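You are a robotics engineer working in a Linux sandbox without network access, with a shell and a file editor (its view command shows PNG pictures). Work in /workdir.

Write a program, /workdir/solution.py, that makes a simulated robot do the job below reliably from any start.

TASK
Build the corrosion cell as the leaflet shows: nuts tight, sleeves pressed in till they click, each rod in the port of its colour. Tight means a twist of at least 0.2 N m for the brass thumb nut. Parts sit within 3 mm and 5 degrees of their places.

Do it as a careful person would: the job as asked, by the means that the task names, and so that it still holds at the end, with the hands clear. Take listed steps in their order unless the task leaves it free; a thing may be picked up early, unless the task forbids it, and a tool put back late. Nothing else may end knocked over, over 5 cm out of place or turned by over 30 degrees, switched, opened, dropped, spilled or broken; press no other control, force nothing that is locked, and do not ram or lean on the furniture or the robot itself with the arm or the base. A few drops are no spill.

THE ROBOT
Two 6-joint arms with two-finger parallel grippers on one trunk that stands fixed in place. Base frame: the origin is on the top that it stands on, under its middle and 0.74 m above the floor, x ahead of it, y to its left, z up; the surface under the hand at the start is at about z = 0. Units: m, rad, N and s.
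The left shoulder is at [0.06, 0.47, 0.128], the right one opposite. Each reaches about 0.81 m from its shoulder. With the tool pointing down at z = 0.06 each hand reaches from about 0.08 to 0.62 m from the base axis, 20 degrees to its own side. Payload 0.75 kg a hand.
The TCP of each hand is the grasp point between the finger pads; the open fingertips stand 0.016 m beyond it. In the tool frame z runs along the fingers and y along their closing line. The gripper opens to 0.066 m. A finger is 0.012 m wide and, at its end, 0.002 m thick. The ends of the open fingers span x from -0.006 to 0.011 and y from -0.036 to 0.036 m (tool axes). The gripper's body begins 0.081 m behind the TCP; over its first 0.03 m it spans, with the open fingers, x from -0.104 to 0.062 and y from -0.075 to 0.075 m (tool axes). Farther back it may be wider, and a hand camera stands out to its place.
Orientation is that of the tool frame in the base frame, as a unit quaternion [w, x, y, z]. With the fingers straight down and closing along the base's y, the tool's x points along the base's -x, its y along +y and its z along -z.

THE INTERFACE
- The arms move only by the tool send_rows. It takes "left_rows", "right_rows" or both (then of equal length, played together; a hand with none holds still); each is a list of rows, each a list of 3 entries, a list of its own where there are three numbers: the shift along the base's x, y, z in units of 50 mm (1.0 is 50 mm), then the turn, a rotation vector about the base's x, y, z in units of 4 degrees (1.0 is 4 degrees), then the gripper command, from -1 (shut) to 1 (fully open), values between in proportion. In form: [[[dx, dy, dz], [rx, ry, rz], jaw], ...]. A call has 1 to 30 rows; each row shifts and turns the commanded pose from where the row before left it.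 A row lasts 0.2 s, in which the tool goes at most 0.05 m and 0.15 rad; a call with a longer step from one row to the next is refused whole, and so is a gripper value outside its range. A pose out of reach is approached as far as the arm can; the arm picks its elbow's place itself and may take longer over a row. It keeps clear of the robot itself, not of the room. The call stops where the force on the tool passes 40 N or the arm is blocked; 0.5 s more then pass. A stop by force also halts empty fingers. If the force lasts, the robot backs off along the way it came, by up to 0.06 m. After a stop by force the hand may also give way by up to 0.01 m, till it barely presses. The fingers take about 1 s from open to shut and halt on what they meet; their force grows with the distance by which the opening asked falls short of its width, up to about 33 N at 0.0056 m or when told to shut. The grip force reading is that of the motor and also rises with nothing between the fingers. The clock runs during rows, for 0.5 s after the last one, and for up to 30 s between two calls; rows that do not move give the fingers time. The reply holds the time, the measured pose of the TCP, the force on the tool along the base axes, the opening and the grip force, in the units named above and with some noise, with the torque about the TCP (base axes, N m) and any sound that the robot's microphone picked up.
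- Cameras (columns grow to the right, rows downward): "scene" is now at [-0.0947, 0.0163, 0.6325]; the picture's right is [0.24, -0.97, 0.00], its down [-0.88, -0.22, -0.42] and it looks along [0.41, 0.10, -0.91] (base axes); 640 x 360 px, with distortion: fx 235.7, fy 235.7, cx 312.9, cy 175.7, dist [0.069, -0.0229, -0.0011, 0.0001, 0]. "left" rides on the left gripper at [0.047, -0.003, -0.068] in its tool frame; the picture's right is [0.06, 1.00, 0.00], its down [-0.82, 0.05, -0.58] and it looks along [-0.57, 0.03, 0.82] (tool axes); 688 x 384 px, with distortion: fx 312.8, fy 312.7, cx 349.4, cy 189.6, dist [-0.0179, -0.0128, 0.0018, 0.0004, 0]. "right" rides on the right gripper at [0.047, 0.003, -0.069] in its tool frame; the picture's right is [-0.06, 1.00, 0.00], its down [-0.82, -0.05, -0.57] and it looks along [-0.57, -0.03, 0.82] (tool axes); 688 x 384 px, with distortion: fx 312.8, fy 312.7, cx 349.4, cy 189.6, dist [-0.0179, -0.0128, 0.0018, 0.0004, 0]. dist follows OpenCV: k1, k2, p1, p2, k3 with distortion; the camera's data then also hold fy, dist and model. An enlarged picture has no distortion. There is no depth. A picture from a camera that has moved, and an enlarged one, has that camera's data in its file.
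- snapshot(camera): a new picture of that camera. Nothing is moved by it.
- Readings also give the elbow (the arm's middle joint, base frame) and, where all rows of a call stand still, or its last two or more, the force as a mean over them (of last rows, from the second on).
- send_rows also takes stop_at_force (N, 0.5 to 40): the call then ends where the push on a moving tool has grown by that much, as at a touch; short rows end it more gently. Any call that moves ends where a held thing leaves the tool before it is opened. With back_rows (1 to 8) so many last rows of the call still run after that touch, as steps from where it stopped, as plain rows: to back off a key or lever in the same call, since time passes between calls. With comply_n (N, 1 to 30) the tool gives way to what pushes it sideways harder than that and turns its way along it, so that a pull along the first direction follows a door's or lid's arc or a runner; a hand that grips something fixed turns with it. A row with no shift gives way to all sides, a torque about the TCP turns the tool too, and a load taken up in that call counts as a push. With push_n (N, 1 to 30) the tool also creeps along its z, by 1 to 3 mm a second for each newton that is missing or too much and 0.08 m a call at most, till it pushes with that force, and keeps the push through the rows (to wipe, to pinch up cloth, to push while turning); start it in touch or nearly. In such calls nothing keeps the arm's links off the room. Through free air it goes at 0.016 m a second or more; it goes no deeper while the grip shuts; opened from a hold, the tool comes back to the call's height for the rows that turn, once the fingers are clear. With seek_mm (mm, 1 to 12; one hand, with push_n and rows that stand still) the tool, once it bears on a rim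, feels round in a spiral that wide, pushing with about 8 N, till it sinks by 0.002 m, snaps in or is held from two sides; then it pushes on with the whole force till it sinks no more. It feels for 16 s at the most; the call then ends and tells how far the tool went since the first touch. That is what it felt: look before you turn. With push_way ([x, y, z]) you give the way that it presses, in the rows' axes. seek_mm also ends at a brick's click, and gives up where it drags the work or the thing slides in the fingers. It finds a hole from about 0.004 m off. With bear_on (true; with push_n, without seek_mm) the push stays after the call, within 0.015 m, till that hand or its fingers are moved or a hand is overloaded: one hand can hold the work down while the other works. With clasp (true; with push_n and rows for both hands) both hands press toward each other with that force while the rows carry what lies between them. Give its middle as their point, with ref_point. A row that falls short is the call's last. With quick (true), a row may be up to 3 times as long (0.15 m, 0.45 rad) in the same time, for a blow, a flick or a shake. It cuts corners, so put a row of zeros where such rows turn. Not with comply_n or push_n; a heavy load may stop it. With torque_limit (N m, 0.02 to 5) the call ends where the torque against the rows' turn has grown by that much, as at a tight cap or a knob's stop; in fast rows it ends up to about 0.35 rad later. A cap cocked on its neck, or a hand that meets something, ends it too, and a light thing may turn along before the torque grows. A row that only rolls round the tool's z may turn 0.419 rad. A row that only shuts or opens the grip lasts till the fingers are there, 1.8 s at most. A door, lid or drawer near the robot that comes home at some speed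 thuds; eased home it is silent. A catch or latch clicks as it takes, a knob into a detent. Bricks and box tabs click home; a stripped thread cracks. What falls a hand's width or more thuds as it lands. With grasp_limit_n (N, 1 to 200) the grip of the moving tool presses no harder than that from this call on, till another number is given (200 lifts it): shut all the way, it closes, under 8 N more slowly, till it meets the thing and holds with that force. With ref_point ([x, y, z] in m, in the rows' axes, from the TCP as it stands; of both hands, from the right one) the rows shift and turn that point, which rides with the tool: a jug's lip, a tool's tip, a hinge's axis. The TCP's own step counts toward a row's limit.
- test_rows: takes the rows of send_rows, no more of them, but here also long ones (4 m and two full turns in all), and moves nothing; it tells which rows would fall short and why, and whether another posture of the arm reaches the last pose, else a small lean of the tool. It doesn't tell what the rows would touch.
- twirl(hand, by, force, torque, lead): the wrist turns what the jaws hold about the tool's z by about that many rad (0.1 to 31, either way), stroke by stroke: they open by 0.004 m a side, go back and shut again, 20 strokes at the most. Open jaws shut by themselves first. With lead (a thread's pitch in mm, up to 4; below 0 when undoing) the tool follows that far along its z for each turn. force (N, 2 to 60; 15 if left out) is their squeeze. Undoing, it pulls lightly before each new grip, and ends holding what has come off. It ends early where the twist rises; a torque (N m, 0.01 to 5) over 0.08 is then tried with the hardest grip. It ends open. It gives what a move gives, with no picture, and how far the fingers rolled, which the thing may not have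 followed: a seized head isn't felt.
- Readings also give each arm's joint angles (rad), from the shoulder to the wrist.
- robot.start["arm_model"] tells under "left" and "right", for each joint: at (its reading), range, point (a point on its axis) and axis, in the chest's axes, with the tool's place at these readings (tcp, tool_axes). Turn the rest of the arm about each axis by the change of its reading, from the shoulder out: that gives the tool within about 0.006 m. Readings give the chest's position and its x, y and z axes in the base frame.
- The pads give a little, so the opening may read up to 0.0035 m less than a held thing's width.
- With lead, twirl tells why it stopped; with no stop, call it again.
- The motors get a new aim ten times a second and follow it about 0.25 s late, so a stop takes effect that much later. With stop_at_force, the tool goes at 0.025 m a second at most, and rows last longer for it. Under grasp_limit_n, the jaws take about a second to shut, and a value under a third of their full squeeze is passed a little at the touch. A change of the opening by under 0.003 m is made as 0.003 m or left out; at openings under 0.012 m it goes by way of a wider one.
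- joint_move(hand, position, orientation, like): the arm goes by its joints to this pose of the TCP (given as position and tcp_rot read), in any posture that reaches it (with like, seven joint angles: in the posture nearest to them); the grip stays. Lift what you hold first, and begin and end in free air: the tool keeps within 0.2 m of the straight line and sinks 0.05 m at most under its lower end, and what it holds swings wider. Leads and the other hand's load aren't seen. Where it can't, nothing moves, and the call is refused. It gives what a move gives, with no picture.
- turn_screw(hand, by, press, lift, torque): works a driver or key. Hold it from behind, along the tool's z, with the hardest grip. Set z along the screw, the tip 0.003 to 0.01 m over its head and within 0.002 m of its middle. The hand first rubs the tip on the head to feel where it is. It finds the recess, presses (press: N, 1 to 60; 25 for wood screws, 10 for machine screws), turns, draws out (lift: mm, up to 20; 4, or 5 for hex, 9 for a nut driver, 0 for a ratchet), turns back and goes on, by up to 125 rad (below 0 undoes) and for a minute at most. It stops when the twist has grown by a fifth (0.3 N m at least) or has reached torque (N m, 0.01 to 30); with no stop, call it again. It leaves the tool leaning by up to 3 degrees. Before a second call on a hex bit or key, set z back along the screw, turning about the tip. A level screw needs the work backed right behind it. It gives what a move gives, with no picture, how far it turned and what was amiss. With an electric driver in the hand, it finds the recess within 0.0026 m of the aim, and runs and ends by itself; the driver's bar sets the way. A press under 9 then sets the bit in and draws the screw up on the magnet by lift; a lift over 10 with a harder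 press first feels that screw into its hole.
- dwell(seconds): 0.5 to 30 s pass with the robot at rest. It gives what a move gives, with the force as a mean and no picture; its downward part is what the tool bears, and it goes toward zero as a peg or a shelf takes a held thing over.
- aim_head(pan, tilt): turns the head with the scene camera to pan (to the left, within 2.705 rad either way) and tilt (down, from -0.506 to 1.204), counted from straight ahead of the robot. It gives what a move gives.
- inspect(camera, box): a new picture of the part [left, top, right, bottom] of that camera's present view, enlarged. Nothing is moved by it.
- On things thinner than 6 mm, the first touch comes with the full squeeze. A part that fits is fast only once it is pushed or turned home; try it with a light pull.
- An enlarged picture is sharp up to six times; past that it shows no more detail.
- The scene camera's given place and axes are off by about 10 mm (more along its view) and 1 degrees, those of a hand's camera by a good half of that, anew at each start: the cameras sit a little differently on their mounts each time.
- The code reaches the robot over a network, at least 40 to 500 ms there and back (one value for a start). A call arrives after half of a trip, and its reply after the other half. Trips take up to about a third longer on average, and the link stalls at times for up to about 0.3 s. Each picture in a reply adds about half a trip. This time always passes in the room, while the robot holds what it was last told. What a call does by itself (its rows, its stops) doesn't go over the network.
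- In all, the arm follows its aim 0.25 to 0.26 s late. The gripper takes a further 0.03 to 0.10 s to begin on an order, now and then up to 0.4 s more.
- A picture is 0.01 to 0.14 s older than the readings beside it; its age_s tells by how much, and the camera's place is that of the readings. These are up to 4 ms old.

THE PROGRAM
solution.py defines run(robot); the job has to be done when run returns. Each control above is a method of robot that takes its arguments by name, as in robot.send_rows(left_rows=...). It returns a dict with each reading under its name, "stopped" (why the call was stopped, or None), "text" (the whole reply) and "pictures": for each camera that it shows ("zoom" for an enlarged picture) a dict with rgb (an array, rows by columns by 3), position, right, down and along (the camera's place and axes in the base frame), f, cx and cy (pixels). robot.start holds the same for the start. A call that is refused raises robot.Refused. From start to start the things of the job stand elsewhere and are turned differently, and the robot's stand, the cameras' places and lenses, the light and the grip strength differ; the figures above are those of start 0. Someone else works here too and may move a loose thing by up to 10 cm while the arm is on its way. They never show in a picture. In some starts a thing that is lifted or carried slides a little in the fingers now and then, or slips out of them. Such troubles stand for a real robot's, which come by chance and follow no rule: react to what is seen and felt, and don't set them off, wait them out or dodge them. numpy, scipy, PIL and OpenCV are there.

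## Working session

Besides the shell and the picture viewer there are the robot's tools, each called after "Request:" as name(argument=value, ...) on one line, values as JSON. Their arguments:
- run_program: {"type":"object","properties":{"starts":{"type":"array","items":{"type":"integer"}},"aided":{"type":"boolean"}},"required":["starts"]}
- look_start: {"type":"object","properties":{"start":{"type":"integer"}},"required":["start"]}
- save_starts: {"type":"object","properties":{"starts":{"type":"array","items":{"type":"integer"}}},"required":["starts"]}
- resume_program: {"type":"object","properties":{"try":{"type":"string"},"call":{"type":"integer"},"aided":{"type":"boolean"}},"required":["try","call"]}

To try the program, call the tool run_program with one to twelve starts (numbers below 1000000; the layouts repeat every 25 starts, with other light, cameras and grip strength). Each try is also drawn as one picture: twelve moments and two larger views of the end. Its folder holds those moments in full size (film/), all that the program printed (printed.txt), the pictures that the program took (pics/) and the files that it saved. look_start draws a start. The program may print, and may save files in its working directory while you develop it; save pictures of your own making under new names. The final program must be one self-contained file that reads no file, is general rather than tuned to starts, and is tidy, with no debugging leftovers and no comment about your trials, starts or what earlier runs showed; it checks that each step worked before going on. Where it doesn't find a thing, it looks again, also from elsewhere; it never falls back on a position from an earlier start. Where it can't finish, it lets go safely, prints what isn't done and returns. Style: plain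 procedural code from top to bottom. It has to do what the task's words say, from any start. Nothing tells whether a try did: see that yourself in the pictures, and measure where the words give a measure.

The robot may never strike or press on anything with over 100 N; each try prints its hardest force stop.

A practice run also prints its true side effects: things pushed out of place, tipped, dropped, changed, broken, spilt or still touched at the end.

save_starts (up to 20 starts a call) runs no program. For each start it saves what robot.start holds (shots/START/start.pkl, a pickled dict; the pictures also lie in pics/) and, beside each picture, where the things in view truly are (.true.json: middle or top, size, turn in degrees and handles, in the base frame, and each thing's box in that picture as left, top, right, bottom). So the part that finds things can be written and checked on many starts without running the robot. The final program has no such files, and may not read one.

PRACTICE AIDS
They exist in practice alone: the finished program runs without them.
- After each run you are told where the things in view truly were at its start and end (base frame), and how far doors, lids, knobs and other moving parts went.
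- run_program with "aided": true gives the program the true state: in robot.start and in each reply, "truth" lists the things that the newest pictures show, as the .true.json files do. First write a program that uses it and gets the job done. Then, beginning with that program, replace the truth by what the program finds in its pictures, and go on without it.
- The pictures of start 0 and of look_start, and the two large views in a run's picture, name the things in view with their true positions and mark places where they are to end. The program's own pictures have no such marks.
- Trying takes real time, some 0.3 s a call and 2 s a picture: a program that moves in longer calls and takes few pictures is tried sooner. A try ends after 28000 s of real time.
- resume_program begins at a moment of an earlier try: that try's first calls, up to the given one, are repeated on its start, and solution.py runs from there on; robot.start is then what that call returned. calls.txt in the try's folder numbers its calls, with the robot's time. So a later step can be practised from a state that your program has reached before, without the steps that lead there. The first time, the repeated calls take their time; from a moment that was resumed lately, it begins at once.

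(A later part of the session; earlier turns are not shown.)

Request:
run_program(starts=[259,260,261,262,263,265,266,267,268,269,275,276])

```text
start 259: the program ran to its end; ended at 1830 s after 852 calls; force stops 0; side effects: none; picture: runs/065_start259/film.png
truly, at the start (base frame, m): cell stand middle [0.186, 0.011, 0.06], turned 96.0 degrees; glass jar middle [0.207, 0.177, 0.041], turned -103.0 degrees; orange rim gasket middle [0.354, 0.181, 0.006], turned -102.0 degrees; white cell lid middle [0.305, 0.372, 0.014], turned -60.0 degrees; green specimen rod middle [0.361, -0.3, 0.077], turned -89.0 degrees; purple gas tube middle [0.362, -0.392, 0.068], turned -89.0 degrees; red graphite rod middle [0.359, -0.162, 0.068], turned -89.0 degrees; red graphite rod middle [0.362, -0.346, 0.068], turned -89.0 degrees; blue reference electrode middle [0.36, -0.254, 0.068], turned -89.0 degrees; yellow temperature probe middle [0.36, -0.208, 0.068], turned -89.0 degrees; brass thumb nut middle [0.324, 0.062, 0.008], turned -56.0 degrees; brass thumb nut middle [0.295, -0.486, 0.008], turned 164.0 degrees; brass thumb nut middle [0.424, -0.265, 0.008], turned -3.0 degrees; black port sleeve middle [0.393, -0.027, 0.012], turned -151.0 degrees; black port sleeve middle [0.344, -0.024, 0.012], turned 65.0 degrees; black port sleeve middle [0.475, -0.383, 0.012], turned -136.0 degrees
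truly, at the end (base frame, m): cell stand middle [0.186, 0.011, 0.06], turned 95.0 degrees; glass jar middle [0.185, 0.011, 0.05], turned 177.0 degrees; white cell lid middle [0.185, 0.01, 0.108], turned 95.0 degrees; green specimen rod middle [0.186, 0.011, 0.101], turned -99.0 degrees; purple gas tube middle [0.152, 0.007, 0.092], turned -94.0 degrees; red graphite rod middle [0.178, -0.022, 0.092], turned -109.0 degrees; red graphite rod middle [0.173, 0.041, 0.092], turned 105.0 degrees; blue reference electrode middle [0.214, -0.007, 0.092], turned 25.0 degrees; yellow temperature probe middle [0.21, 0.032, 0.092], turned -144.0 degrees; brass thumb nut middle [0.218, 0.067, 0.111], turned -103.0 degrees; brass thumb nut middle [0.121, 0.005, 0.111], turned 148.0 degrees; brass thumb nut middle [0.228, -0.039, 0.111], turned 0.0 degrees; black port sleeve middle [0.185, 0.01, 0.125], turned -126.0 degrees; black port sleeve middle [0.172, 0.041, 0.107], turned 115.0 degrees; black port sleeve middle [0.21, 0.032, 0.107], turned -81.0 degrees; black port sleeve middle [0.214, -0.006, 0.107], turned 165.0 degrees
Trouble: the sleeve is not where it was
The cell is built.
calls 852 clock 1830 real 2619

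start 260: the program ran to its end; ended at 1369 s after 787 calls; force stops 0; side effects: none; picture: runs/065_start260/film.png
truly, at the start (base frame, m): cell stand middle [0.165, -0.029, 0.06], turned 168.0 degrees; glass jar middle [0.198, 0.162, 0.041], turned -71.0 degrees; orange rim gasket middle [0.359, 0.186, 0.006], turned -109.0 degrees; white cell lid middle [0.256, 0.371, 0.014], turned 97.0 degrees; green specimen rod middle [0.348, -0.269, 0.077], turned -97.0 degrees; purple gas tube middle [0.336, -0.36, 0.068], turned -97.0 degrees; red graphite rod middle [0.365, -0.132, 0.068], turned -97.0 degrees; red graphite rod middle [0.342, -0.315, 0.068], turned -97.0 degrees; blue reference electrode middle [0.354, -0.223, 0.068], turned -97.0 degrees; yellow temperature probe middle [0.359, -0.178, 0.068], turned -97.0 degrees; brass thumb nut middle [0.461, -0.289, 0.008], turned -121.0 degrees; brass thumb nut middle [0.535, -0.268, 0.008], turned 122.0 degrees; brass thumb nut middle [0.259, -0.167, 0.008], turned 108.0 degrees; black port sleeve middle [0.256, -0.421, 0.012], turned 96.0 degrees; black port sleeve middle [0.171, -0.213, 0.012], turned 94.0 degrees; black port sleeve middle [0.325, 0.031, 0.012], turned -135.0 degrees
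truly, at the end (base frame, m): cell stand middle [0.165, -0.031, 0.06], turned 168.0 degrees; glass jar middle [0.165, -0.032, 0.05], turned -22.0 degrees; white cell lid middle [0.165, -0.032, 0.108], turned 168.0 degrees; green specimen rod middle [0.165, -0.031, 0.101], turned -91.0 degrees; purple gas tube middle [0.158, -0.063, 0.092], turned -40.0 degrees; red graphite rod middle [0.194, -0.048, 0.092], turned -55.0 degrees; red graphite rod middle [0.132, -0.035, 0.092], turned -145.0 degrees; blue reference electrode middle [0.19, -0.009, 0.092], turned 50.0 degrees; yellow temperature probe middle [0.152, -0.001, 0.092], turned 150.0 degrees; brass thumb nut middle [0.225, -0.006, 0.111], turned -117.0 degrees; brass thumb nut middle [0.121, 0.017, 0.111], turned 178.0 degrees; brass thumb nut middle [0.151, -0.094, 0.111], turned 11.0 degrees; black port sleeve middle [0.132, -0.035, 0.107], turned 128.0 degrees; black port sleeve middle [0.158, -0.064, 0.107], turned 119.0 degrees; black port sleeve middle [0.19, -0.01, 0.107], turned -157.0 degrees; black port sleeve middle [0.152, -0.001, 0.107], turned -117.0 degrees
The cell is built.
calls 787 clock 1369 real 2129

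start 261: the program ran to its end; ended at 1862 s after 883 calls; force stops 0; side effects: none; picture: runs/065_start261/film.png
truly, at the start (base frame, m): cell stand middle [0.252, -0.006, 0.06], turned -93.0 degrees; glass jar middle [0.172, 0.195, 0.041], turned -63.0 degrees; orange rim gasket middle [0.359, 0.194, 0.006], turned -93.0 degrees; white cell lid middle [0.36, 0.36, 0.014], turned 80.0 degrees; green specimen rod middle [0.393, -0.292, 0.077], turned -87.0 degrees; purple gas tube middle [0.397, -0.384, 0.068], turned -87.0 degrees; red graphite rod middle [0.386, -0.154, 0.068], turned -87.0 degrees; red graphite rod middle [0.395, -0.338, 0.068], turned -87.0 degrees; blue reference electrode middle [0.391, -0.246, 0.068], turned -87.0 degrees; yellow temperature probe middle [0.388, -0.2, 0.068], turned -87.0 degrees; brass thumb nut middle [0.369, -0.47, 0.008], turned 104.0 degrees; brass thumb nut middle [0.234, -0.202, 0.008], turned -105.0 degrees; brass thumb nut middle [0.125, -0.032, 0.008], turned -28.0 degrees; black port sleeve middle [0.265, -0.141, 0.012], turned 36.0 degrees; black port sleeve middle [0.395, 0.016, 0.012], turned -8.0 degrees; black port sleeve middle [0.393, -0.102, 0.012], turned -71.0 degrees
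truly, at the end (base frame, m): cell stand middle [0.252, -0.007, 0.06], turned -95.0 degrees; glass jar middle [0.252, -0.008, 0.05], turned -32.0 degrees; white cell lid middle [0.251, -0.007, 0.108], turned -95.0 degrees; green specimen rod middle [0.252, -0.007, 0.101], turned -97.0 degrees; purple gas tube middle [0.284, -0.01, 0.092], turned 33.0 degrees; red graphite rod middle [0.265, 0.024, 0.092], turned -110.0 degrees; red graphite rod middle [0.259, -0.039, 0.092], turned 67.0 degrees; blue reference electrode middle [0.227, 0.015, 0.092], turned 4.0 degrees; yellow temperature probe middle [0.223, -0.024, 0.092], turned -146.0 degrees; brass thumb nut middle [0.21, -0.057, 0.111], turned 134.0 degrees; brass thumb nut middle [0.317, -0.013, 0.111], turned -82.0 degrees; brass thumb nut middle [0.219, 0.049, 0.111], turned -38.0 degrees; black port sleeve middle [0.227, 0.015, 0.107], turned 63.0 degrees; black port sleeve middle [0.264, 0.023, 0.107], turned -147.0 degrees; black port sleeve middle [0.284, -0.01, 0.107], turned -133.0 degrees; black port sleeve middle [0.259, -0.039, 0.107], turned -66.0 degrees
Trouble: the lid is not where it was
Trouble: the nut is not where it was
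The cell is built.
calls 883 clock 1862 real 2664

start 262: the program ran to its end; ended at 1584 s after 862 calls; force stops 0; side effects: none; picture: runs/065_start262/film.png
truly, at the start (base frame, m): cell stand middle [0.33, -0.05, 0.06], turned -90.0 degrees; glass jar middle [0.213, 0.117, 0.041], turned -96.0 degrees; orange rim gasket middle [0.406, 0.12, 0.006], turned -66.0 degrees; white cell lid middle [0.312, 0.323, 0.014], turned 29.0 degrees; green specimen rod middle [0.411, -0.336, 0.077], turned -88.0 degrees; purple gas tube middle [0.414, -0.428, 0.068], turned -88.0 degrees; red graphite rod middle [0.407, -0.198, 0.068], turned -88.0 degrees; red graphite rod middle [0.413, -0.382, 0.068], turned -88.0 degrees; blue reference electrode middle [0.41, -0.29, 0.068], turned -88.0 degrees; yellow temperature probe middle [0.409, -0.244, 0.068], turned -88.0 degrees; brass thumb nut middle [0.327, -0.422, 0.008], turned -8.0 degrees; brass thumb nut middle [0.479, -0.281, 0.008], turned -179.0 degrees; brass thumb nut middle [0.441, -0.076, 0.008], turned -104.0 degrees; black port sleeve middle [0.209, -0.465, 0.012], turned 168.0 degrees; black port sleeve middle [0.202, -0.012, 0.012], turned 102.0 degrees; black port sleeve middle [0.097, -0.225, 0.012], turned -125.0 degrees
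truly, at the end (base frame, m): cell stand middle [0.33, -0.051, 0.06], turned -91.0 degrees; glass jar middle [0.33, -0.051, 0.05], turned -44.0 degrees; orange rim gasket middle [0.33, -0.051, 0.088], turned -13.0 degrees; white cell lid middle [0.33, -0.052, 0.108], turned -91.0 degrees; green specimen rod middle [0.33, -0.052, 0.101], turned -115.0 degrees; purple gas tube middle [0.363, -0.053, 0.092], turned -90.0 degrees; red graphite rod middle [0.341, -0.02, 0.092], turned -103.0 degrees; red graphite rod middle [0.34, -0.083, 0.092], turned 75.0 degrees; blue reference electrode middle [0.304, -0.032, 0.092], turned -128.0 degrees; yellow temperature probe middle [0.303, -0.071, 0.092], turned -154.0 degrees; brass thumb nut middle [0.395, -0.052, 0.111], turned 83.0 degrees; brass thumb nut middle [0.293, 0.002, 0.111], turned 4.0 degrees; brass thumb nut middle [0.292, -0.104, 0.111], turned -99.0 degrees; black port sleeve middle [0.341, -0.021, 0.107], turned 80.0 degrees; black port sleeve middle [0.33, -0.052, 0.125], turned -160.0 degrees; black port sleeve middle [0.303, -0.071, 0.107], turned -146.0 degrees
The cell is built.
calls 862 clock 1584 real 2339

start 263: the program ran to its end; ended at 1883 s after 914 calls; force stops 0; side effects: none; picture: runs/065_start263/film.png
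truly, at the start (base frame, m): cell stand middle [0.33, 0.0, 0.06], turned -90.0 degrees; glass jar middle [0.15, 0.142, 0.041], turned -61.0 degrees; orange rim gasket middle [0.391, 0.158, 0.006], turned -80.0 degrees; white cell lid middle [0.369, 0.351, 0.014], turned -45.0 degrees; green specimen rod middle [0.413, -0.28, 0.077], turned -82.0 degrees; purple gas tube middle [0.426, -0.371, 0.068], turned -82.0 degrees; red graphite rod middle [0.393, -0.143, 0.068], turned -82.0 degrees; red graphite rod middle [0.419, -0.325, 0.068], turned -82.0 degrees; blue reference electrode middle [0.406, -0.234, 0.068], turned -82.0 degrees; yellow temperature probe middle [0.4, -0.189, 0.068], turned -82.0 degrees; brass thumb nut middle [0.453, 0.028, 0.008], turned -74.0 degrees; brass thumb nut middle [0.568, -0.234, 0.008], turned -37.0 degrees; brass thumb nut middle [0.305, -0.174, 0.008], turned 173.0 degrees; black port sleeve middle [0.155, -0.004, 0.012], turned 126.0 degrees; black port sleeve middle [0.276, -0.385, 0.012], turned 156.0 degrees; black port sleeve middle [0.276, -0.29, 0.012], turned 116.0 degrees
truly, at the end (base frame, m): cell stand middle [0.331, -0.003, 0.06], turned -92.0 degrees; glass jar middle [0.331, -0.002, 0.05], turned -9.0 degrees; white cell lid middle [0.331, -0.004, 0.108], turned -92.0 degrees; green specimen rod middle [0.331, -0.004, 0.101], turned -114.0 degrees; purple gas tube middle [0.364, -0.005, 0.092], turned -85.0 degrees; red graphite rod middle [0.342, 0.027, 0.092], turned 60.0 degrees; red graphite rod middle [0.34, -0.035, 0.092], turned 64.0 degrees; blue reference electrode middle [0.305, 0.017, 0.092], turned -105.0 degrees; yellow temperature probe middle [0.303, -0.021, 0.092], turned -155.0 degrees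; brass thumb nut middle [0.296, 0.052, 0.111], turned -10.0 degrees; brass thumb nut middle [0.396, -0.006, 0.111], turned -129.0 degrees; brass thumb nut middle [0.291, -0.055, 0.111], turned -23.0 degrees; black port sleeve middle [0.305, 0.017, 0.107], turned 158.0 degrees; black port sleeve middle [0.303, -0.022, 0.107], turned -163.0 degrees; black port sleeve middle [0.34, -0.035, 0.107], turned 153.0 degrees; black port sleeve middle [0.364, -0.005, 0.107], turned 173.0 degrees
Trouble: the hand has drifted off a nut's axis
The cell is built.
calls 914 clock 1883 real 2696

start 265: the program ran to its end; ended at 1693 s after 936 calls; force stops 0; side effects: none; picture: runs/065_start265/film.png
truly, at the start (base frame, m): cell stand middle [0.33, -0.05, 0.06], turned -90.0 degrees; glass jar middle [0.123, -0.102, 0.041], turned 75.0 degrees; orange rim gasket middle [0.343, 0.138, 0.006], turned -153.0 degrees; white cell lid middle [0.386, 0.414, 0.014], turned 152.0 degrees; green specimen rod middle [0.43, -0.323, 0.077], turned -90.0 degrees; purple gas tube middle [0.43, -0.415, 0.068], turned -90.0 degrees; red graphite rod middle [0.43, -0.185, 0.068], turned -90.0 degrees; red graphite rod middle [0.43, -0.369, 0.068], turned -90.0 degrees; blue reference electrode middle [0.43, -0.277, 0.068], turned -90.0 degrees; yellow temperature probe middle [0.43, -0.231, 0.068], turned -90.0 degrees; brass thumb nut middle [0.23, -0.417, 0.008], turned -2.0 degrees; brass thumb nut middle [0.443, -0.098, 0.008], turned 106.0 degrees; brass thumb nut middle [0.287, -0.177, 0.008], turned 54.0 degrees; black port sleeve middle [0.187, 0.051, 0.012], turned -78.0 degrees; black port sleeve middle [0.334, -0.248, 0.012], turned -8.0 degrees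; black port sleeve middle [0.238, -0.183, 0.012], turned -142.0 degrees
truly, at the end (base frame, m): cell stand middle [0.33, -0.055, 0.06], turned -94.0 degrees; glass jar middle [0.33, -0.056, 0.05], turned 33.0 degrees; orange rim gasket middle [0.331, -0.056, 0.088], turned -107.0 degrees; white cell lid middle [0.331, -0.055, 0.108], turned -94.0 degrees; green specimen rod middle [0.331, -0.055, 0.101], turned -114.0 degrees; purple gas tube middle [0.364, -0.057, 0.092], turned -94.0 degrees; red graphite rod middle [0.343, -0.024, 0.092], turned -114.0 degrees; red graphite rod middle [0.339, -0.087, 0.092], turned 70.0 degrees; blue reference electrode middle [0.306, -0.034, 0.092], turned -134.0 degrees; yellow temperature probe middle [0.303, -0.073, 0.092], turned -149.0 degrees; brass thumb nut middle [0.297, 0.0, 0.111], turned 27.0 degrees; brass thumb nut middle [0.29, -0.106, 0.111], turned -28.0 degrees; brass thumb nut middle [0.395, -0.059, 0.111], turned 30.0 degrees; black port sleeve middle [0.331, -0.055, 0.125], turned -102.0 degrees; black port sleeve middle [0.303, -0.073, 0.107], turned -92.0 degrees; black port sleeve middle [0.364, -0.057, 0.107], turned 44.0 degrees
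Trouble: the hand has drifted off a nut's axis
Trouble: the hand has drifted off a nut's axis
The cell is built.
calls 936 clock 1693 real 2571

start 266: the program ran to its end; ended at 1572 s after 888 calls; force stops 0; side effects: none; picture: runs/065_start266/film.png
truly, at the start (base frame, m): cell stand middle [0.347, -0.042, 0.06], turned -94.0 degrees; glass jar middle [0.422, 0.265, 0.041], turned -3.0 degrees; orange rim gasket middle [0.344, 0.14, 0.006], turned -92.0 degrees; white cell lid middle [0.114, 0.176, 0.014], turned 172.0 degrees; green specimen rod middle [0.414, -0.341, 0.077], turned -95.0 degrees; purple gas tube middle [0.406, -0.433, 0.068], turned -95.0 degrees; red graphite rod middle [0.427, -0.204, 0.068], turned -95.0 degrees; red graphite rod middle [0.41, -0.387, 0.068], turned -95.0 degrees; blue reference electrode middle [0.418, -0.296, 0.068], turned -95.0 degrees; yellow temperature probe middle [0.423, -0.25, 0.068], turned -95.0 degrees; brass thumb nut middle [0.524, -0.355, 0.008], turned 70.0 degrees; brass thumb nut middle [0.336, -0.195, 0.008], turned -166.0 degrees; brass thumb nut middle [0.287, -0.342, 0.008], turned 85.0 degrees; black port sleeve middle [0.206, -0.435, 0.012], turned 27.0 degrees; black port sleeve middle [0.252, -0.271, 0.012], turned -108.0 degrees; black port sleeve middle [0.177, -0.134, 0.012], turned 6.0 degrees
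truly, at the end (base frame, m): cell stand middle [0.347, -0.042, 0.06], turned -95.0 degrees; glass jar middle [0.348, -0.042, 0.05], turned -10.0 degrees; orange rim gasket middle [0.349, -0.042, 0.088], turned -39.0 degrees; white cell lid middle [0.348, -0.042, 0.108], turned -95.0 degrees; green specimen rod middle [0.347, -0.042, 0.101], turned -111.0 degrees; purple gas tube middle [0.38, -0.045, 0.092], turned -91.0 degrees; red graphite rod middle [0.361, -0.012, 0.092], turned -109.0 degrees; red graphite rod middle [0.355, -0.074, 0.092], turned 70.0 degrees; blue reference electrode middle [0.323, -0.02, 0.092], turned -121.0 degrees; yellow temperature probe middle [0.32, -0.059, 0.092], turned -145.0 degrees; brass thumb nut middle [0.306, -0.092, 0.111], turned 72.0 degrees; brass thumb nut middle [0.412, -0.048, 0.111], turned 167.0 degrees; brass thumb nut middle [0.315, 0.014, 0.111], turned 113.0 degrees; black port sleeve middle [0.361, -0.012, 0.107], turned -84.0 degrees; black port sleeve middle [0.355, -0.074, 0.107], turned -73.0 degrees; black port sleeve middle [0.348, -0.042, 0.125], turned -118.0 degrees
Trouble: the sleeve is not where it was
The cell is built.
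calls 888 clock 1572 real 2381

start 267: the program ran to its end; ended at 1617 s after 930 calls; force stops 0; side effects: none; picture: runs/065_start267/film.png
truly, at the start (base frame, m): cell stand middle [0.173, -0.002, 0.06], turned 74.0 degrees; glass jar middle [0.17, 0.181, 0.041], turned -76.0 degrees; orange rim gasket middle [0.329, 0.195, 0.006], turned -87.0 degrees; white cell lid middle [0.262, 0.371, 0.014], turned 69.0 degrees; green specimen rod middle [0.385, -0.3, 0.077], turned -93.0 degrees; purple gas tube middle [0.379, -0.392, 0.068], turned -93.0 degrees; red graphite rod middle [0.392, -0.162, 0.068], turned -93.0 degrees; red graphite rod middle [0.382, -0.346, 0.068], turned -93.0 degrees; blue reference electrode middle [0.387, -0.254, 0.068], turned -93.0 degrees; yellow temperature probe middle [0.39, -0.208, 0.068], turned -93.0 degrees; brass thumb nut middle [0.3, -0.18, 0.008], turned 155.0 degrees; brass thumb nut middle [0.308, -0.473, 0.008], turned -113.0 degrees; brass thumb nut middle [0.323, -0.321, 0.008], turned -89.0 degrees; black port sleeve middle [0.206, -0.232, 0.012], turned -75.0 degrees; black port sleeve middle [0.355, 0.005, 0.012], turned 11.0 degrees; black port sleeve middle [0.317, -0.084, 0.012], turned -123.0 degrees
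truly, at the end (base frame, m): cell stand middle [0.172, -0.001, 0.06], turned 75.0 degrees; glass jar middle [0.173, -0.001, 0.05], turned -5.0 degrees; orange rim gasket middle [0.173, -0.001, 0.088], turned -87.0 degrees; white cell lid middle [0.172, -0.001, 0.108], turned 74.0 degrees; green specimen rod middle [0.172, -0.001, 0.101], turned -89.0 degrees; purple gas tube middle [0.14, 0.008, 0.092], turned -119.0 degrees; red graphite rod middle [0.17, 0.032, 0.092], turned -84.0 degrees; red graphite rod middle [0.153, -0.028, 0.092], turned 66.0 degrees; blue reference electrode middle [0.192, -0.027, 0.092], turned 5.0 degrees; yellow temperature probe middle [0.203, 0.011, 0.092], turned -10.0 degrees; brass thumb nut middle [0.109, 0.016, 0.111], turned 60.0 degrees; brass thumb nut middle [0.222, 0.04, 0.111], turned -36.0 degrees; brass thumb nut middle [0.194, -0.063, 0.112], turned 164.0 degrees; black port sleeve middle [0.192, -0.027, 0.107], turned -37.0 degrees; black port sleeve middle [0.171, 0.032, 0.107], turned 29.0 degrees; black port sleeve middle [0.14, 0.008, 0.107], turned 2.0 degrees
The cell is built.
calls 930 clock 1617 real 2428

start 268: the program ran to its end; ended at 1661 s after 927 calls; force stops 0; side effects: none; picture: runs/065_start268/film.png
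truly, at the start (base frame, m): cell stand middle [0.268, 0.009, 0.06], turned -86.0 degrees; glass jar middle [0.237, 0.174, 0.041], turned -69.0 degrees; orange rim gasket middle [0.375, 0.165, 0.006], turned -90.0 degrees; white cell lid middle [0.35, 0.397, 0.014], turned -84.0 degrees; green specimen rod middle [0.38, -0.273, 0.077], turned -90.0 degrees; purple gas tube middle [0.38, -0.365, 0.068], turned -90.0 degrees; red graphite rod middle [0.38, -0.135, 0.068], turned -90.0 degrees; red graphite rod middle [0.38, -0.319, 0.068], turned -90.0 degrees; blue reference electrode middle [0.38, -0.227, 0.068], turned -90.0 degrees; yellow temperature probe middle [0.38, -0.181, 0.068], turned -90.0 degrees; brass thumb nut middle [0.514, -0.238, 0.008], turned -142.0 degrees; brass thumb nut middle [0.164, -0.335, 0.008], turned 123.0 degrees; brass thumb nut middle [0.208, -0.408, 0.008], turned 101.0 degrees; black port sleeve middle [0.131, -0.151, 0.012], turned -30.0 degrees; black port sleeve middle [0.585, -0.323, 0.012], turned -136.0 degrees; black port sleeve middle [0.107, 0.022, 0.012], turned 112.0 degrees
truly, at the end (base frame, m): cell stand middle [0.269, 0.011, 0.06], turned -86.0 degrees; glass jar middle [0.269, 0.012, 0.05], turned -41.0 degrees; orange rim gasket middle [0.269, 0.011, 0.088], turned -153.0 degrees; white cell lid middle [0.269, 0.011, 0.108], turned -86.0 degrees; green specimen rod middle [0.269, 0.011, 0.101], turned -105.0 degrees; purple gas tube middle [0.302, 0.013, 0.092], turned -103.0 degrees; red graphite rod middle [0.277, 0.043, 0.092], turned -105.0 degrees; red graphite rod middle [0.282, -0.019, 0.092], turned -82.0 degrees; blue reference electrode middle [0.241, 0.029, 0.092], turned -121.0 degrees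; yellow temperature probe middle [0.244, -0.01, 0.092], turned -138.0 degrees; brass thumb nut middle [0.228, 0.061, 0.111], turned -175.0 degrees; brass thumb nut middle [0.334, 0.015, 0.111], turned -117.0 degrees; brass thumb nut middle [0.236, -0.045, 0.111], turned 89.0 degrees; black port sleeve middle [0.269, 0.011, 0.125], turned -110.0 degrees; black port sleeve middle [0.241, 0.028, 0.107], turned 174.0 degrees; black port sleeve middle [0.277, 0.043, 0.107], turned 47.0 degrees
The cell is built.
calls 927 clock 1661 real 2544

start 269: the program ran to its end; ended at 1621 s after 904 calls; force stops 0; side effects: none; picture: runs/065_start269/film.png
truly, at the start (base frame, m): cell stand middle [0.298, 0.0, 0.06], turned -91.0 degrees; glass jar middle [0.11, 0.171, 0.041], turned -2.0 degrees; orange rim gasket middle [0.37, 0.168, 0.006], turned -95.0 degrees; white cell lid middle [0.255, 0.347, 0.014], turned -168.0 degrees; green specimen rod middle [0.365, -0.283, 0.077], turned -91.0 degrees; purple gas tube middle [0.364, -0.375, 0.068], turned -91.0 degrees; red graphite rod middle [0.367, -0.145, 0.068], turned -91.0 degrees; red graphite rod middle [0.365, -0.329, 0.068], turned -91.0 degrees; blue reference electrode middle [0.366, -0.237, 0.068], turned -91.0 degrees; yellow temperature probe middle [0.367, -0.191, 0.068], turned -91.0 degrees; brass thumb nut middle [0.177, -0.122, 0.008], turned -66.0 degrees; brass thumb nut middle [0.183, -0.344, 0.008], turned 8.0 degrees; brass thumb nut middle [0.182, -0.071, 0.008], turned 17.0 degrees; black port sleeve middle [0.221, 0.111, 0.012], turned 126.0 degrees; black port sleeve middle [0.439, -0.347, 0.012], turned 154.0 degrees; black port sleeve middle [0.132, -0.061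, 0.012], turned -13.0 degrees
truly, at the end (base frame, m): cell stand middle [0.298, 0.0, 0.06], turned -91.0 degrees; glass jar middle [0.298, 0.0, 0.05], turned 46.0 degrees; white cell lid middle [0.298, 0.0, 0.108], turned -91.0 degrees; green specimen rod middle [0.299, -0.001, 0.101], turned -111.0 degrees; purple gas tube middle [0.332, -0.001, 0.092], turned -101.0 degrees; red graphite rod middle [0.309, 0.03, 0.092], turned -112.0 degrees; red graphite rod middle [0.308, -0.032, 0.092], turned -97.0 degrees; blue reference electrode middle [0.272, 0.019, 0.092], turned -126.0 degrees; yellow temperature probe middle [0.272, -0.019, 0.092], turned -147.0 degrees; brass thumb nut middle [0.363, -0.002, 0.111], turned -126.0 degrees; brass thumb nut middle [0.26, -0.053, 0.111], turned -32.0 degrees; brass thumb nut middle [0.262, 0.053, 0.111], turned 137.0 degrees; black port sleeve middle [0.272, 0.019, 0.107], turned -19.0 degrees; black port sleeve middle [0.308, -0.032, 0.107], turned -167.0 degrees; black port sleeve middle [0.309, 0.031, 0.107], turned -29.0 degrees; black port sleeve middle [0.331, -0.001, 0.107], turned 92.0 degrees
Trouble: the nut is not where it was
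The cell is built.
calls 904 clock 1621 real 2399

start 275: the program ran to its end; ended at 1681 s after 927 calls; force stops 0; side effects: none; picture: runs/065_start275/film.png
truly, at the start (base frame, m): cell stand middle [0.163, -0.066, 0.06], turned -65.0 degrees; glass jar middle [0.121, 0.155, 0.041], turned -83.0 degrees; orange rim gasket middle [0.361, 0.117, 0.006], turned -66.0 degrees; white cell lid middle [0.322, 0.402, 0.014], turned -25.0 degrees; green specimen rod middle [0.38, -0.273, 0.077], turned -90.0 degrees; purple gas tube middle [0.38, -0.365, 0.068], turned -90.0 degrees; red graphite rod middle [0.38, -0.135, 0.068], turned -90.0 degrees; red graphite rod middle [0.38, -0.319, 0.068], turned -90.0 degrees; blue reference electrode middle [0.38, -0.227, 0.068], turned -90.0 degrees; yellow temperature probe middle [0.38, -0.181, 0.068], turned -90.0 degrees; brass thumb nut middle [0.26, -0.205, 0.008], turned -141.0 degrees; brass thumb nut middle [0.178, -0.325, 0.008], turned -135.0 degrees; brass thumb nut middle [0.278, -0.297, 0.008], turned -71.0 degrees; black port sleeve middle [0.234, -0.438, 0.012], turned -91.0 degrees; black port sleeve middle [0.202, -0.208, 0.012], turned -50.0 degrees; black port sleeve middle [0.059, -0.3, 0.012], turned 75.0 degrees
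truly, at the end (base frame, m): cell stand middle [0.162, -0.068, 0.06], turned -65.0 degrees; glass jar middle [0.162, -0.068, 0.05], turned -24.0 degrees; white cell lid middle [0.162, -0.068, 0.108], turned -65.0 degrees; green specimen rod middle [0.162, -0.068, 0.101], turned -90.0 degrees; purple gas tube middle [0.192, -0.055, 0.092], turned 96.0 degrees; red graphite rod middle [0.158, -0.035, 0.092], turned -85.0 degrees; red graphite rod middle [0.184, -0.092, 0.092], turned -69.0 degrees; blue reference electrode middle [0.13, -0.062, 0.092], turned -140.0 degrees; yellow temperature probe middle [0.146, -0.097, 0.092], turned -125.0 degrees; brass thumb nut middle [0.106, -0.036, 0.111], turned -149.0 degrees; brass thumb nut middle [0.221, -0.041, 0.111], turned -151.0 degrees; brass thumb nut middle [0.151, -0.132, 0.111], turned -90.0 degrees; black port sleeve middle [0.192, -0.055, 0.107], turned -50.0 degrees; black port sleeve middle [0.146, -0.097, 0.107], turned -50.0 degrees; black port sleeve middle [0.185, -0.093, 0.107], turned 91.0 degrees; black port sleeve middle [0.158, -0.036, 0.107], turned -9.0 degrees
Trouble: the hand has drifted off a nut's axis
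Trouble: the hand has drifted off a nut's axis
Trouble: the hand has drifted off a nut's axis
The cell is built.
calls 927 clock 1681 real 2466

start 276: the program ran to its end; ended at 1521 s after 874 calls; force stops 0; side effects: none; picture: runs/065_start276/film.png
truly, at the start (base frame, m): cell stand middle [0.174, -0.001, 0.06], turned -103.0 degrees; glass jar middle [0.088, 0.167, 0.041], turned -83.0 degrees; orange rim gasket middle [0.25, 0.19, 0.006], turned -68.0 degrees; white cell lid middle [0.233, 0.389, 0.014], turned 152.0 degrees; green specimen rod middle [0.293, -0.315, 0.077], turned -86.0 degrees; purple gas tube middle [0.299, -0.407, 0.068], turned -86.0 degrees; red graphite rod middle [0.284, -0.177, 0.068], turned -86.0 degrees; red graphite rod middle [0.296, -0.361, 0.068], turned -86.0 degrees; blue reference electrode middle [0.29, -0.269, 0.068], turned -86.0 degrees; yellow temperature probe middle [0.287, -0.223, 0.068], turned -86.0 degrees; brass thumb nut middle [0.062, -0.158, 0.008], turned -109.0 degrees; brass thumb nut middle [0.224, -0.471, 0.008], turned -143.0 degrees; brass thumb nut middle [0.128, -0.179, 0.008], turned 120.0 degrees; black port sleeve middle [0.109, -0.322, 0.012], turned 56.0 degrees; black port sleeve middle [0.316, -0.041, 0.012], turned -126.0 degrees; black port sleeve middle [0.152, -0.13, 0.012], turned -1.0 degrees
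truly, at the end (base frame, m): cell stand middle [0.174, -0.002, 0.06], turned -103.0 degrees; glass jar middle [0.174, -0.001, 0.05], turned -49.0 degrees; orange rim gasket middle [0.174, -0.001, 0.088], turned -146.0 degrees; white cell lid middle [0.175, -0.002, 0.108], turned -104.0 degrees; green specimen rod middle [0.175, -0.001, 0.101], turned -90.0 degrees; purple gas tube middle [0.206, -0.009, 0.092], turned 55.0 degrees; red graphite rod middle [0.192, 0.027, 0.092], turned -119.0 degrees; red graphite rod middle [0.177, -0.034, 0.092], turned 61.0 degrees; blue reference electrode middle [0.153, 0.024, 0.092], turned -135.0 degrees; yellow temperature probe middle [0.144, -0.014, 0.092], turned -154.0 degrees; brass thumb nut middle [0.15, 0.059, 0.111], turned 69.0 degrees; brass thumb nut middle [0.126, -0.045, 0.111], turned -72.0 degrees; brass thumb nut middle [0.238, -0.017, 0.111], turned 36.0 degrees; black port sleeve middle [0.144, -0.014, 0.107], turned 28.0 degrees; black port sleeve middle [0.175, -0.002, 0.125], turned 0.0 degrees; black port sleeve middle [0.177, -0.034, 0.107], turned 1.0 degrees
Trouble: the lid is not where it was
The cell is built.
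calls 874 clock 1521 real 2347
```

```bash
cd /workdir && cat src/i_steps.py
```

```text
# ---------------------------------------------------------------- putting a part in its place

def look_at_cell(arm, heading=0.0):
    """Views the cell from above and measures where it stands."""
    mark = cell_mark(arm["things"])
    travel(arm, viewpoint(arm, apply(the(arm["things"], "stand")["pose"], (0, 0, 0.08)), 0.24, heading))
    locate(arm, mark, 0.012)


def check_seated(arm, part, seat):
    """Looks whether a part that was let go sits on its seat, and if so makes it part of the cell."""
    things, kind = arm["things"], part["kind"]
    stand, pinch = the(things, "stand"), (0, 0, HANDLING[kind]["height"])
    for heading in (None, 0.0, 1.6)[1 if MODELS[kind]["radius"] > 0.02 else 0:]:
        part["pose"] = stand["pose"] @ seat
        if heading is not None:
            travel(arm, viewpoint(arm, apply(part["pose"], pinch), 0.2, heading))
        if kind != "lid":
            locate(arm, cell_mark(things), 0.008)
        part["pose"] = stand["pose"] @ seat
        T = measure(arm, part, 0.008)
        if T is not None:
            error = apply(T, pinch) - apply(part["pose"], pinch)
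            note('seated',part['name'],error*1e3)
            if length(error[:2]) < 3 * MM and abs(error[2]) < 3 * MM:
                x, y, _ = apply(inverse(part["pose"]), T[:3, 3])
                part["seat"] = seat @ pose((x, y, 0)) if kind == "jar" else seat
                return
    part["pose"] = T
    raise Trouble("the %s does not sit in its place" % part["name"])


def install(arm, part, how, seat):
    """Takes a loose part and puts it on its seat, which is given in the stand's frame."""
    things, kind = arm["things"], part["kind"]
    stand, handling = the(things, "stand"), HANDLING[kind]
    if kind == "lid":
        look_at_cell(arm)
    pick(arm, part, how, aslant=fallen(part["pose"]))
    seat = seat @ turned_to_suit(arm, stand["pose"] @ seat)
    travel(arm, raised(stand["pose"] @ seat, handling["rise"]) @ inverse(arm["grip"]))
    see_load(arm)
    if kind != "lid":
        locate(arm, cell_mark(things), 0.012)
    before = clicks(arm)
    lower(arm, stand["pose"] @ seat, handling["entry"], handling["rest"])
    if kind == "sleeve" and how[2] < 7 * DEG:
        press(arm, stand["pose"] @ seat @ inverse(arm["grip"]), before)
    let_go(arm)
    part["fast"] = clicks(arm) > before if kind == "sleeve" else kind != "nut"
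    if clicks(arm) < before:
        in_port(things, "sleeve", seat)["fast"] = False
    check_seated(arm, part, raised(seat, 0.0 if part["fast"] else handling["rest"]))


def in_turn(job, parts, seats):
    """The parts, led by the one for the first seat, in such an order that one hand reaches each part and its seat."""
    cell = the(job["things"], "stand")["pose"]
    costs = [[min(max(0, reach_of(arm, part["pose"]) - 0.5) ** 2 + 3 * max(0, reach_of(arm, cell @ seat) - 0.5) ** 2
                  for arm in job["arms"]) for part in parts] for seat in seats]
    return [parts[i] for i in linear_sum_assignment(costs)[1]]


def free_places(job, part, room):
    """Places on the bench, well apart, with this much room for a part; those that both hands reach come first."""
    points, places = lattice(0.12, 0.48, -0.36, 0.36, 0, 0, 0.03), []
    points = points[distances(points + 0.01 * UP, obstacles(job["things"], [part])) > room]
    for point in sorted(points, key=lambda p: max(reach_of(arm, pose(p)) for arm in job["arms"])):
        places += [point] if all(length(point - place) > 0.1 for place in places) else []
    return places


def bring_nearer(job, part, seat):
    """Moves a part to a free place on the bench from which it can be brought to its seat. Returns whether it could."""
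    arms = job["arms"]
    for point in free_places(job, part, MODELS[part["kind"]]["radius"] + 0.025)[:6]:
        place = upright(*point, yaw_of(part["pose"]))
        cost, arm, how = plan_grasp(arms, part, part["pose"], place)
        if cost < math.inf and plan_grasp(arms, part, place, seat)[0] < math.inf:
            note('PLAN','NEARER',arm['side'],np.array(how[1:])/DEG,cost,fmt(place))
            pick(arm, part, how)
            part["home"] = place @ turned_to_suit(arm, place)
            set_down(arm, part["home"])
            part["tried"] = []
            return True
    return False


def handy_lies(job, part, places):
    """Poses in which a small part can be laid on one of these places such that a hand can stand it up from there."""
    kind, hold, around, lies = part["kind"], HANDLING[part["kind"]], obstacles(job["things"], [part]), []
    for place in places:
        costs = []
        for heading in HEADINGS[::2]:
            T = resting(kind, rot_z(heading) @ rot_y(math.pi / 2), place)
            if distances(load_points(kind, T)[:, :3], around).min() > 0.015:
                hands = [grasp_pose(T, hold, heading, -0.75), grasp_pose(T, hold, heading + math.pi, 0.75)]
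                costs.append((min(aslant_cost(arm, hold, hand, around) for arm in job["arms"] for hand in hands), T))
        lies += [T for cost, T in costs if cost < min(cost for cost, _ in costs) + 1]
    return lies


def rescue(job, part):
    """Moves a small part that has fallen or is hard to get at to a free place. Returns whether it could.

    The part is stood up if the hand can turn that far, else laid down or left on its head. A rod is always laid down.
    """
    kind, places = part["kind"], (free_places(job, part, 0.07) + free_places(job, part, 0.04))[:5]
    for tilt in (90,) if "rod" in kind else (0, 90, 180):
        targets = handy_lies(job, part, places) if tilt == 90 else [resting(kind, rot_y(tilt * DEG), p) for p in places]
        cost, arm, how, target = plan_righting(job["arms"], part, targets, usual_holds(kind) + other_holds(kind))
        note('PLAN','RESCUE',part['name'],fmt(part['pose']),cost,arm and (arm['side'],how[0]["height"],np.array(how[1:])/DEG,fmt(target)))
        if cost < math.inf:
            pick(arm, part, how, aslant=True)
            part["home"], part["tried"] = target @ turned_to_suit(arm, target), []
            set_down(arm, part["home"])
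            return True
    return False


def plan_install(arms, part, seat):
    """The cost of bringing a part straight to its seat, the arm for it and its grip."""
    if part["kind"] in LARGE and (askew(part["kind"], part["pose"]) or part["pose"][2, 3] > 0.006):
        return math.inf, None, None
    if not fallen(part["pose"]):
        return plan_grasp(arms, part, part["pose"], seat)
    return plan_righting(arms, part, [seat], usual_holds(part["kind"]) if "rod" in part["kind"] else [])[:3]


def make_handier(job, part, seat):
    """Moves a part that no hand can bring straight to its seat. Returns whether it could."""
    if part["kind"] in SMALL and fallen(part["pose"]):
        return rescue(job, part)
    return "rod" not in part["kind"] and (bring_nearer(job, part, seat) or part["kind"] in SMALL and rescue(job, part))


def cut_margins(job, level):
    """Gives up some of the room that is kept round the leaflet and, at the second level, round the grippers."""
    the(job["things"], "leaflet")["doubt"] = -SPARE if level else 0.0
    for arm in job["arms"]:
        arm["slim"] = 0.7 * SPARE if level > 1 else 0.0


def install_next(job, name, seats):
    """Puts one of the loose parts of this name on the first of the seats that are left for them."""
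    things = job["things"]
    find(job, things)
    parts = in_turn(job, [thing for thing in things if thing["name"] == name and thing["seat"] is None], seats)
    parts = [part for part in parts if lowest(part["kind"], part["pose"]) > 0.08] or parts
    seat = the(things, "stand")["pose"] @ seats[0]
    for level in range(3):
        cut_margins(job, level)
        for _ in range(3):
            for part in parts:
                cost, arm, how = plan_install(job["arms"], part, seat)
                note('PLAN',part['name'],arm and arm['side'],how and np.array(how[1:])/DEG,cost,level)
                if cost < math.inf:
                    return install(arm, part, how, seats[0])
            if not any(make_handier(job, part, seat) for part in parts):
                break
    for part in parts:
        part["pose"] = None
    raise Trouble("no hand can bring the %s to its place" % name)


# ---------------------------------------------------------------- working on a part in the cell

def upright_hand(job, part, opening, pose_of, turns):
    """The arm, and heading and pitch, with which a hand works on a part of the cell as nearly upright as can be."""
    around, options = obstacles(job["things"], [part]), []
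    for arm in job["arms"]:
        for pitch in np.arange(9) * 1.5 * DEG:
            for heading in bearing(arm["side"], part["pose"][:3, 3]) + np.array(turns):
                T = pose_of(part, heading, pitch)
                cost = pose_cost(arm, [T, backed_off(T, HOVER)], opening, around)
                options.append((cost + 12 * pitch, len(options), arm, heading, pitch))
    cost, _, arm, heading, pitch = min(options)
    note('UPRIGHT',part['name'],arm['side'],heading/DEG,pitch/DEG,cost)
    if cost == math.inf:
        raise Trouble("no hand reaches the %s in its place" % part["name"])
    return arm, heading, pitch


def hover_over(job, part, opening, pose_of, turns):
    """Brings a hand over a part of the cell, measures the cell, and returns the arm, its heading and its pitch."""
    find(job, job["things"])
    arm, heading, pitch = upright_hand(job, part, opening, pose_of, turns)
    arm["opening"] = opening
    travel(arm, backed_off(pose_of(part, heading, pitch), HOVER))
    locate(arm, cell_mark(job["things"]), 0.012)
    return arm, heading, pitch


# ---------------------------------------------------------------- the sleeves

# The height, on each part, of the face that the fingertips press on, and their opening for it.
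PRESSING = {"sleeve": (0.0225, 0.0125), "rod": (0.113, 0.008), "long rod": (0.131, 0.008)}


def in_port(things, kind, seat):
    """The sleeve or rod that sits on the axis of a seat, or None."""
    seated = [thing for thing in things if kind in thing["kind"] and thing["seat"] is not None]
    return next((thing for thing in seated if apart(thing["seat"], seat) < 0.01), None)


def press(arm, T, before):
    """Pushes straight down, ever harder, till one more click is heard or the hand sinks past T."""
    start = arm["q"].copy()
    for force in np.arange(9, 39, 3):
        if clicks(arm) > before or hand_at(arm)[2, 3] < T[2, 3] - 0.003 or length(arm["force"]) > 36:
            return
        if play(arm, [start - force * levers(arm, start)[:, 2] / STIFFNESS] * 2):
            return
        note('press',force,(hand_at(arm)[:3,3]-T[:3,3])*1e3,arm['force'],arm['width'])


def fingertips_on(part, heading, pitch):
    R = tool_axes(heading, pitch)
    return pose(apply(part["pose"], (0, 0, PRESSING[part["kind"]][0])) - R @ TIP, R)


def press_home(job, sleeve):
    """Presses with the fingertips on a sleeve that stands in its port, or on the cap of the rod in it."""
    part = in_port(job["things"], "rod", sleeve["seat"]) or sleeve
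    arm, heading, pitch = hover_over(job, part, PRESSING[part["kind"]][1], fingertips_on, HEADINGS)
    T, before = fingertips_on(part, heading, pitch), clicks(arm)
    close_in(arm, raised(T, 0.005 if part is sleeve else 0.013))
    dip(arm, hand_at(arm)[2, 3] - T[2, 3] + 0.002)
    press(arm, T, before)
    glide(arm, hand_at(arm))
    lift(arm, 0.05)
    if clicks(arm) > before:
        sleeve["fast"] = True


# ---------------------------------------------------------------- the nuts

LEAD = 1.25 * MM / (2 * math.pi)    # the thread's way for each rad
SNUG, TIGHT, FIRM = 0.1, 0.22, 0.3      # twists in N m; the task asks for 0.2
NUT_OPENING = 0.037


def on_nut(nut, heading, pitch):
    return grasp_pose(nut["pose"], HANDLING["nut"], heading, pitch) @ pose((PAD_MIDDLE, 0, 0))


def nut_height(nut):
    return nut["seat"][2, 3] - NUT_SEAT * MM


def set_nut_height(things, nut, height):
    nut["seat"] = raised(nut["seat"], float(np.clip(height, 0, HANDLING["nut"]["rest"])) - nut_height(nut))
    nut["pose"] = the(things, "stand")["pose"] @ nut["seat"]


def surround_nut(job, nut):
    """Puts open fingers round a nut on its stud. Returns the arm and the angles between which its hand can roll."""
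    arm, heading, pitch = hover_over(job, nut, NUT_OPENING + 0.003, on_nut, [0.0])
    arm["hold"] = HANDLING["nut"]
    close_in(arm, on_nut(nut, heading, pitch))
    around, body, span = obstacles(job["things"], [nut]), hand_points(arm, NUT_OPENING)[-len(BODY_POINTS):], []
    for sign in (-1, 1):
        postures = [np.r_[arm["aim"][:5], sign * a] for a in np.arange(0.5, 2.65, 0.15)]
        free = [clearance(arm["side"], q, hand_at(arm, q), body, around) > 0.012 for q in postures]
        span.append(postures[max(0, (free + [False]).index(False) - 1)][5])
    note('span',span)
    return arm, span


def check_centred(arm, nut, slack):
    """A hand that turns a nut off its axis would drag the cell along."""
    aside = length(apply(inverse(hand_at(arm)) @ nut["pose"], (0, 0, HANDLING["nut"]["height"]))[:2])
    note('   aside %.1f'%(aside*1e3))
    if aside > slack:
        raise Trouble("the hand has drifted off a nut's axis")


def regrip(arm, nut, angle, force):
    """Lets go of the nut, rolls back to an angle, follows the nut down and grips it again at the right height."""
    above = lambda: hand_at(arm)[2, 3] - on_nut(nut, 0.0, 0.0)[2, 3]
    check_centred(arm, nut, 3.5 * MM)
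    set_opening(arm, NUT_OPENING)
    if above() < -2 * MM:
        note('   low %.1f'%(above()*1e3))
        learn_sag(arm, 1.0)
        dip(arm, above() - MM)
    if roll(arm, angle):
        raise Trouble("the fingers met something beside a nut")
    for _ in range(3):
        for attempt in range(4):
            if not -3 * MM < above() < (1.2 + 0.6 * attempt) * MM:
                note('   off by %.1f'%(above()*1e3),(arm['q']-arm['aim'])*1e3)
                learn_sag(arm, 1.0 if attempt else 0.0)
                dip(arm, above() - np.sign(above()) * 0.5 * MM)
        shut(arm, force)
        note('regrip',(hand_at(arm)[:3,3]-on_nut(nut,0,0)[:3,3])*1e3,arm['width'],arm['reply'][arm['side']+'_grip_force'])
        if grips(arm) and abs(above()) < 4 * MM:
            return check_centred(arm, nut, 3.5 * MM)
        set_opening(arm, NUT_OPENING)
    raise Trouble("the fingers lost a nut")


def turn_nut(arm, nut, angle, step, **limit):
    """Rolls the gripped nut on by an angle. Returns whether the twist reached the limit on the way."""
    start, height = arm["q"][5], nut_height(nut)
    set_nut_height(arm["things"], nut, height - angle * LEAD)
    stopped = roll(arm, arm["aim"][5] + angle, step, **limit)
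    note('turned %.2f of %.2f'%(arm['q'][5]-start,angle),limit,'lag %.1f torque %.2f'%((arm['aim'][5]-arm['q'][5])*1e3,arm['reply'][arm['side']+'_ft_torque'][2]),arm['force'],(hand_at(arm)[:3,3]-on_nut(nut,0,0)[:3,3])*1e3)
    set_nut_height(arm["things"], nut, height - (arm["q"][5] - start) * LEAD)
    if not grips(arm) or stopped and "torque" not in stopped:
        raise Trouble("the fingers lost a nut")
    return bool(stopped)


def leave_nut(arm):
    set_opening(arm, NUT_OPENING)
    lift(arm, 0.05)


def run_down(job, nut):
    """Spins a nut down, with a light grip, till it is a little above the lid, which one nut alone would tilt."""
    arm, (low, high) = surround_nut(job, nut)
    while nut_height(nut) > 1.4 * MM:
        angle = min(high - low, (nut_height(nut) - 1.2 * MM) / LEAD)
        regrip(arm, nut, max(low, min(-angle / 2, high - angle)), 14)
        turn_nut(arm, nut, angle, 0.4)
    leave_nut(arm)


def snug_down(job, nut):
    """Turns a nut till it bears on the lid."""
    arm, (low, high) = surround_nut(job, nut)
    for _ in range(math.ceil(30 / (high - low))):
        regrip(arm, nut, low, 200)
        if turn_nut(arm, nut, high - low, 0.3, torque_limit=SNUG):
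            return leave_nut(arm)
    raise Trouble("a nut does not come down on the lid")


def tighten(job, nut):
    """Turns a nut in short strokes, since slipping fingers drag the cell, till it is tight, and then a little more."""
    arm, _ = surround_nut(job, nut)
    for _ in range(12):
        regrip(arm, nut, -0.5, 200)
        if turn_nut(arm, nut, 0.8, 0.1, torque_limit=TIGHT):
            nut["fast"] = True
            turn_nut(arm, nut, 0.45, 0.08, torque_limit=FIRM)
            return leave_nut(arm)
    raise Trouble("a nut does not get tight")
```

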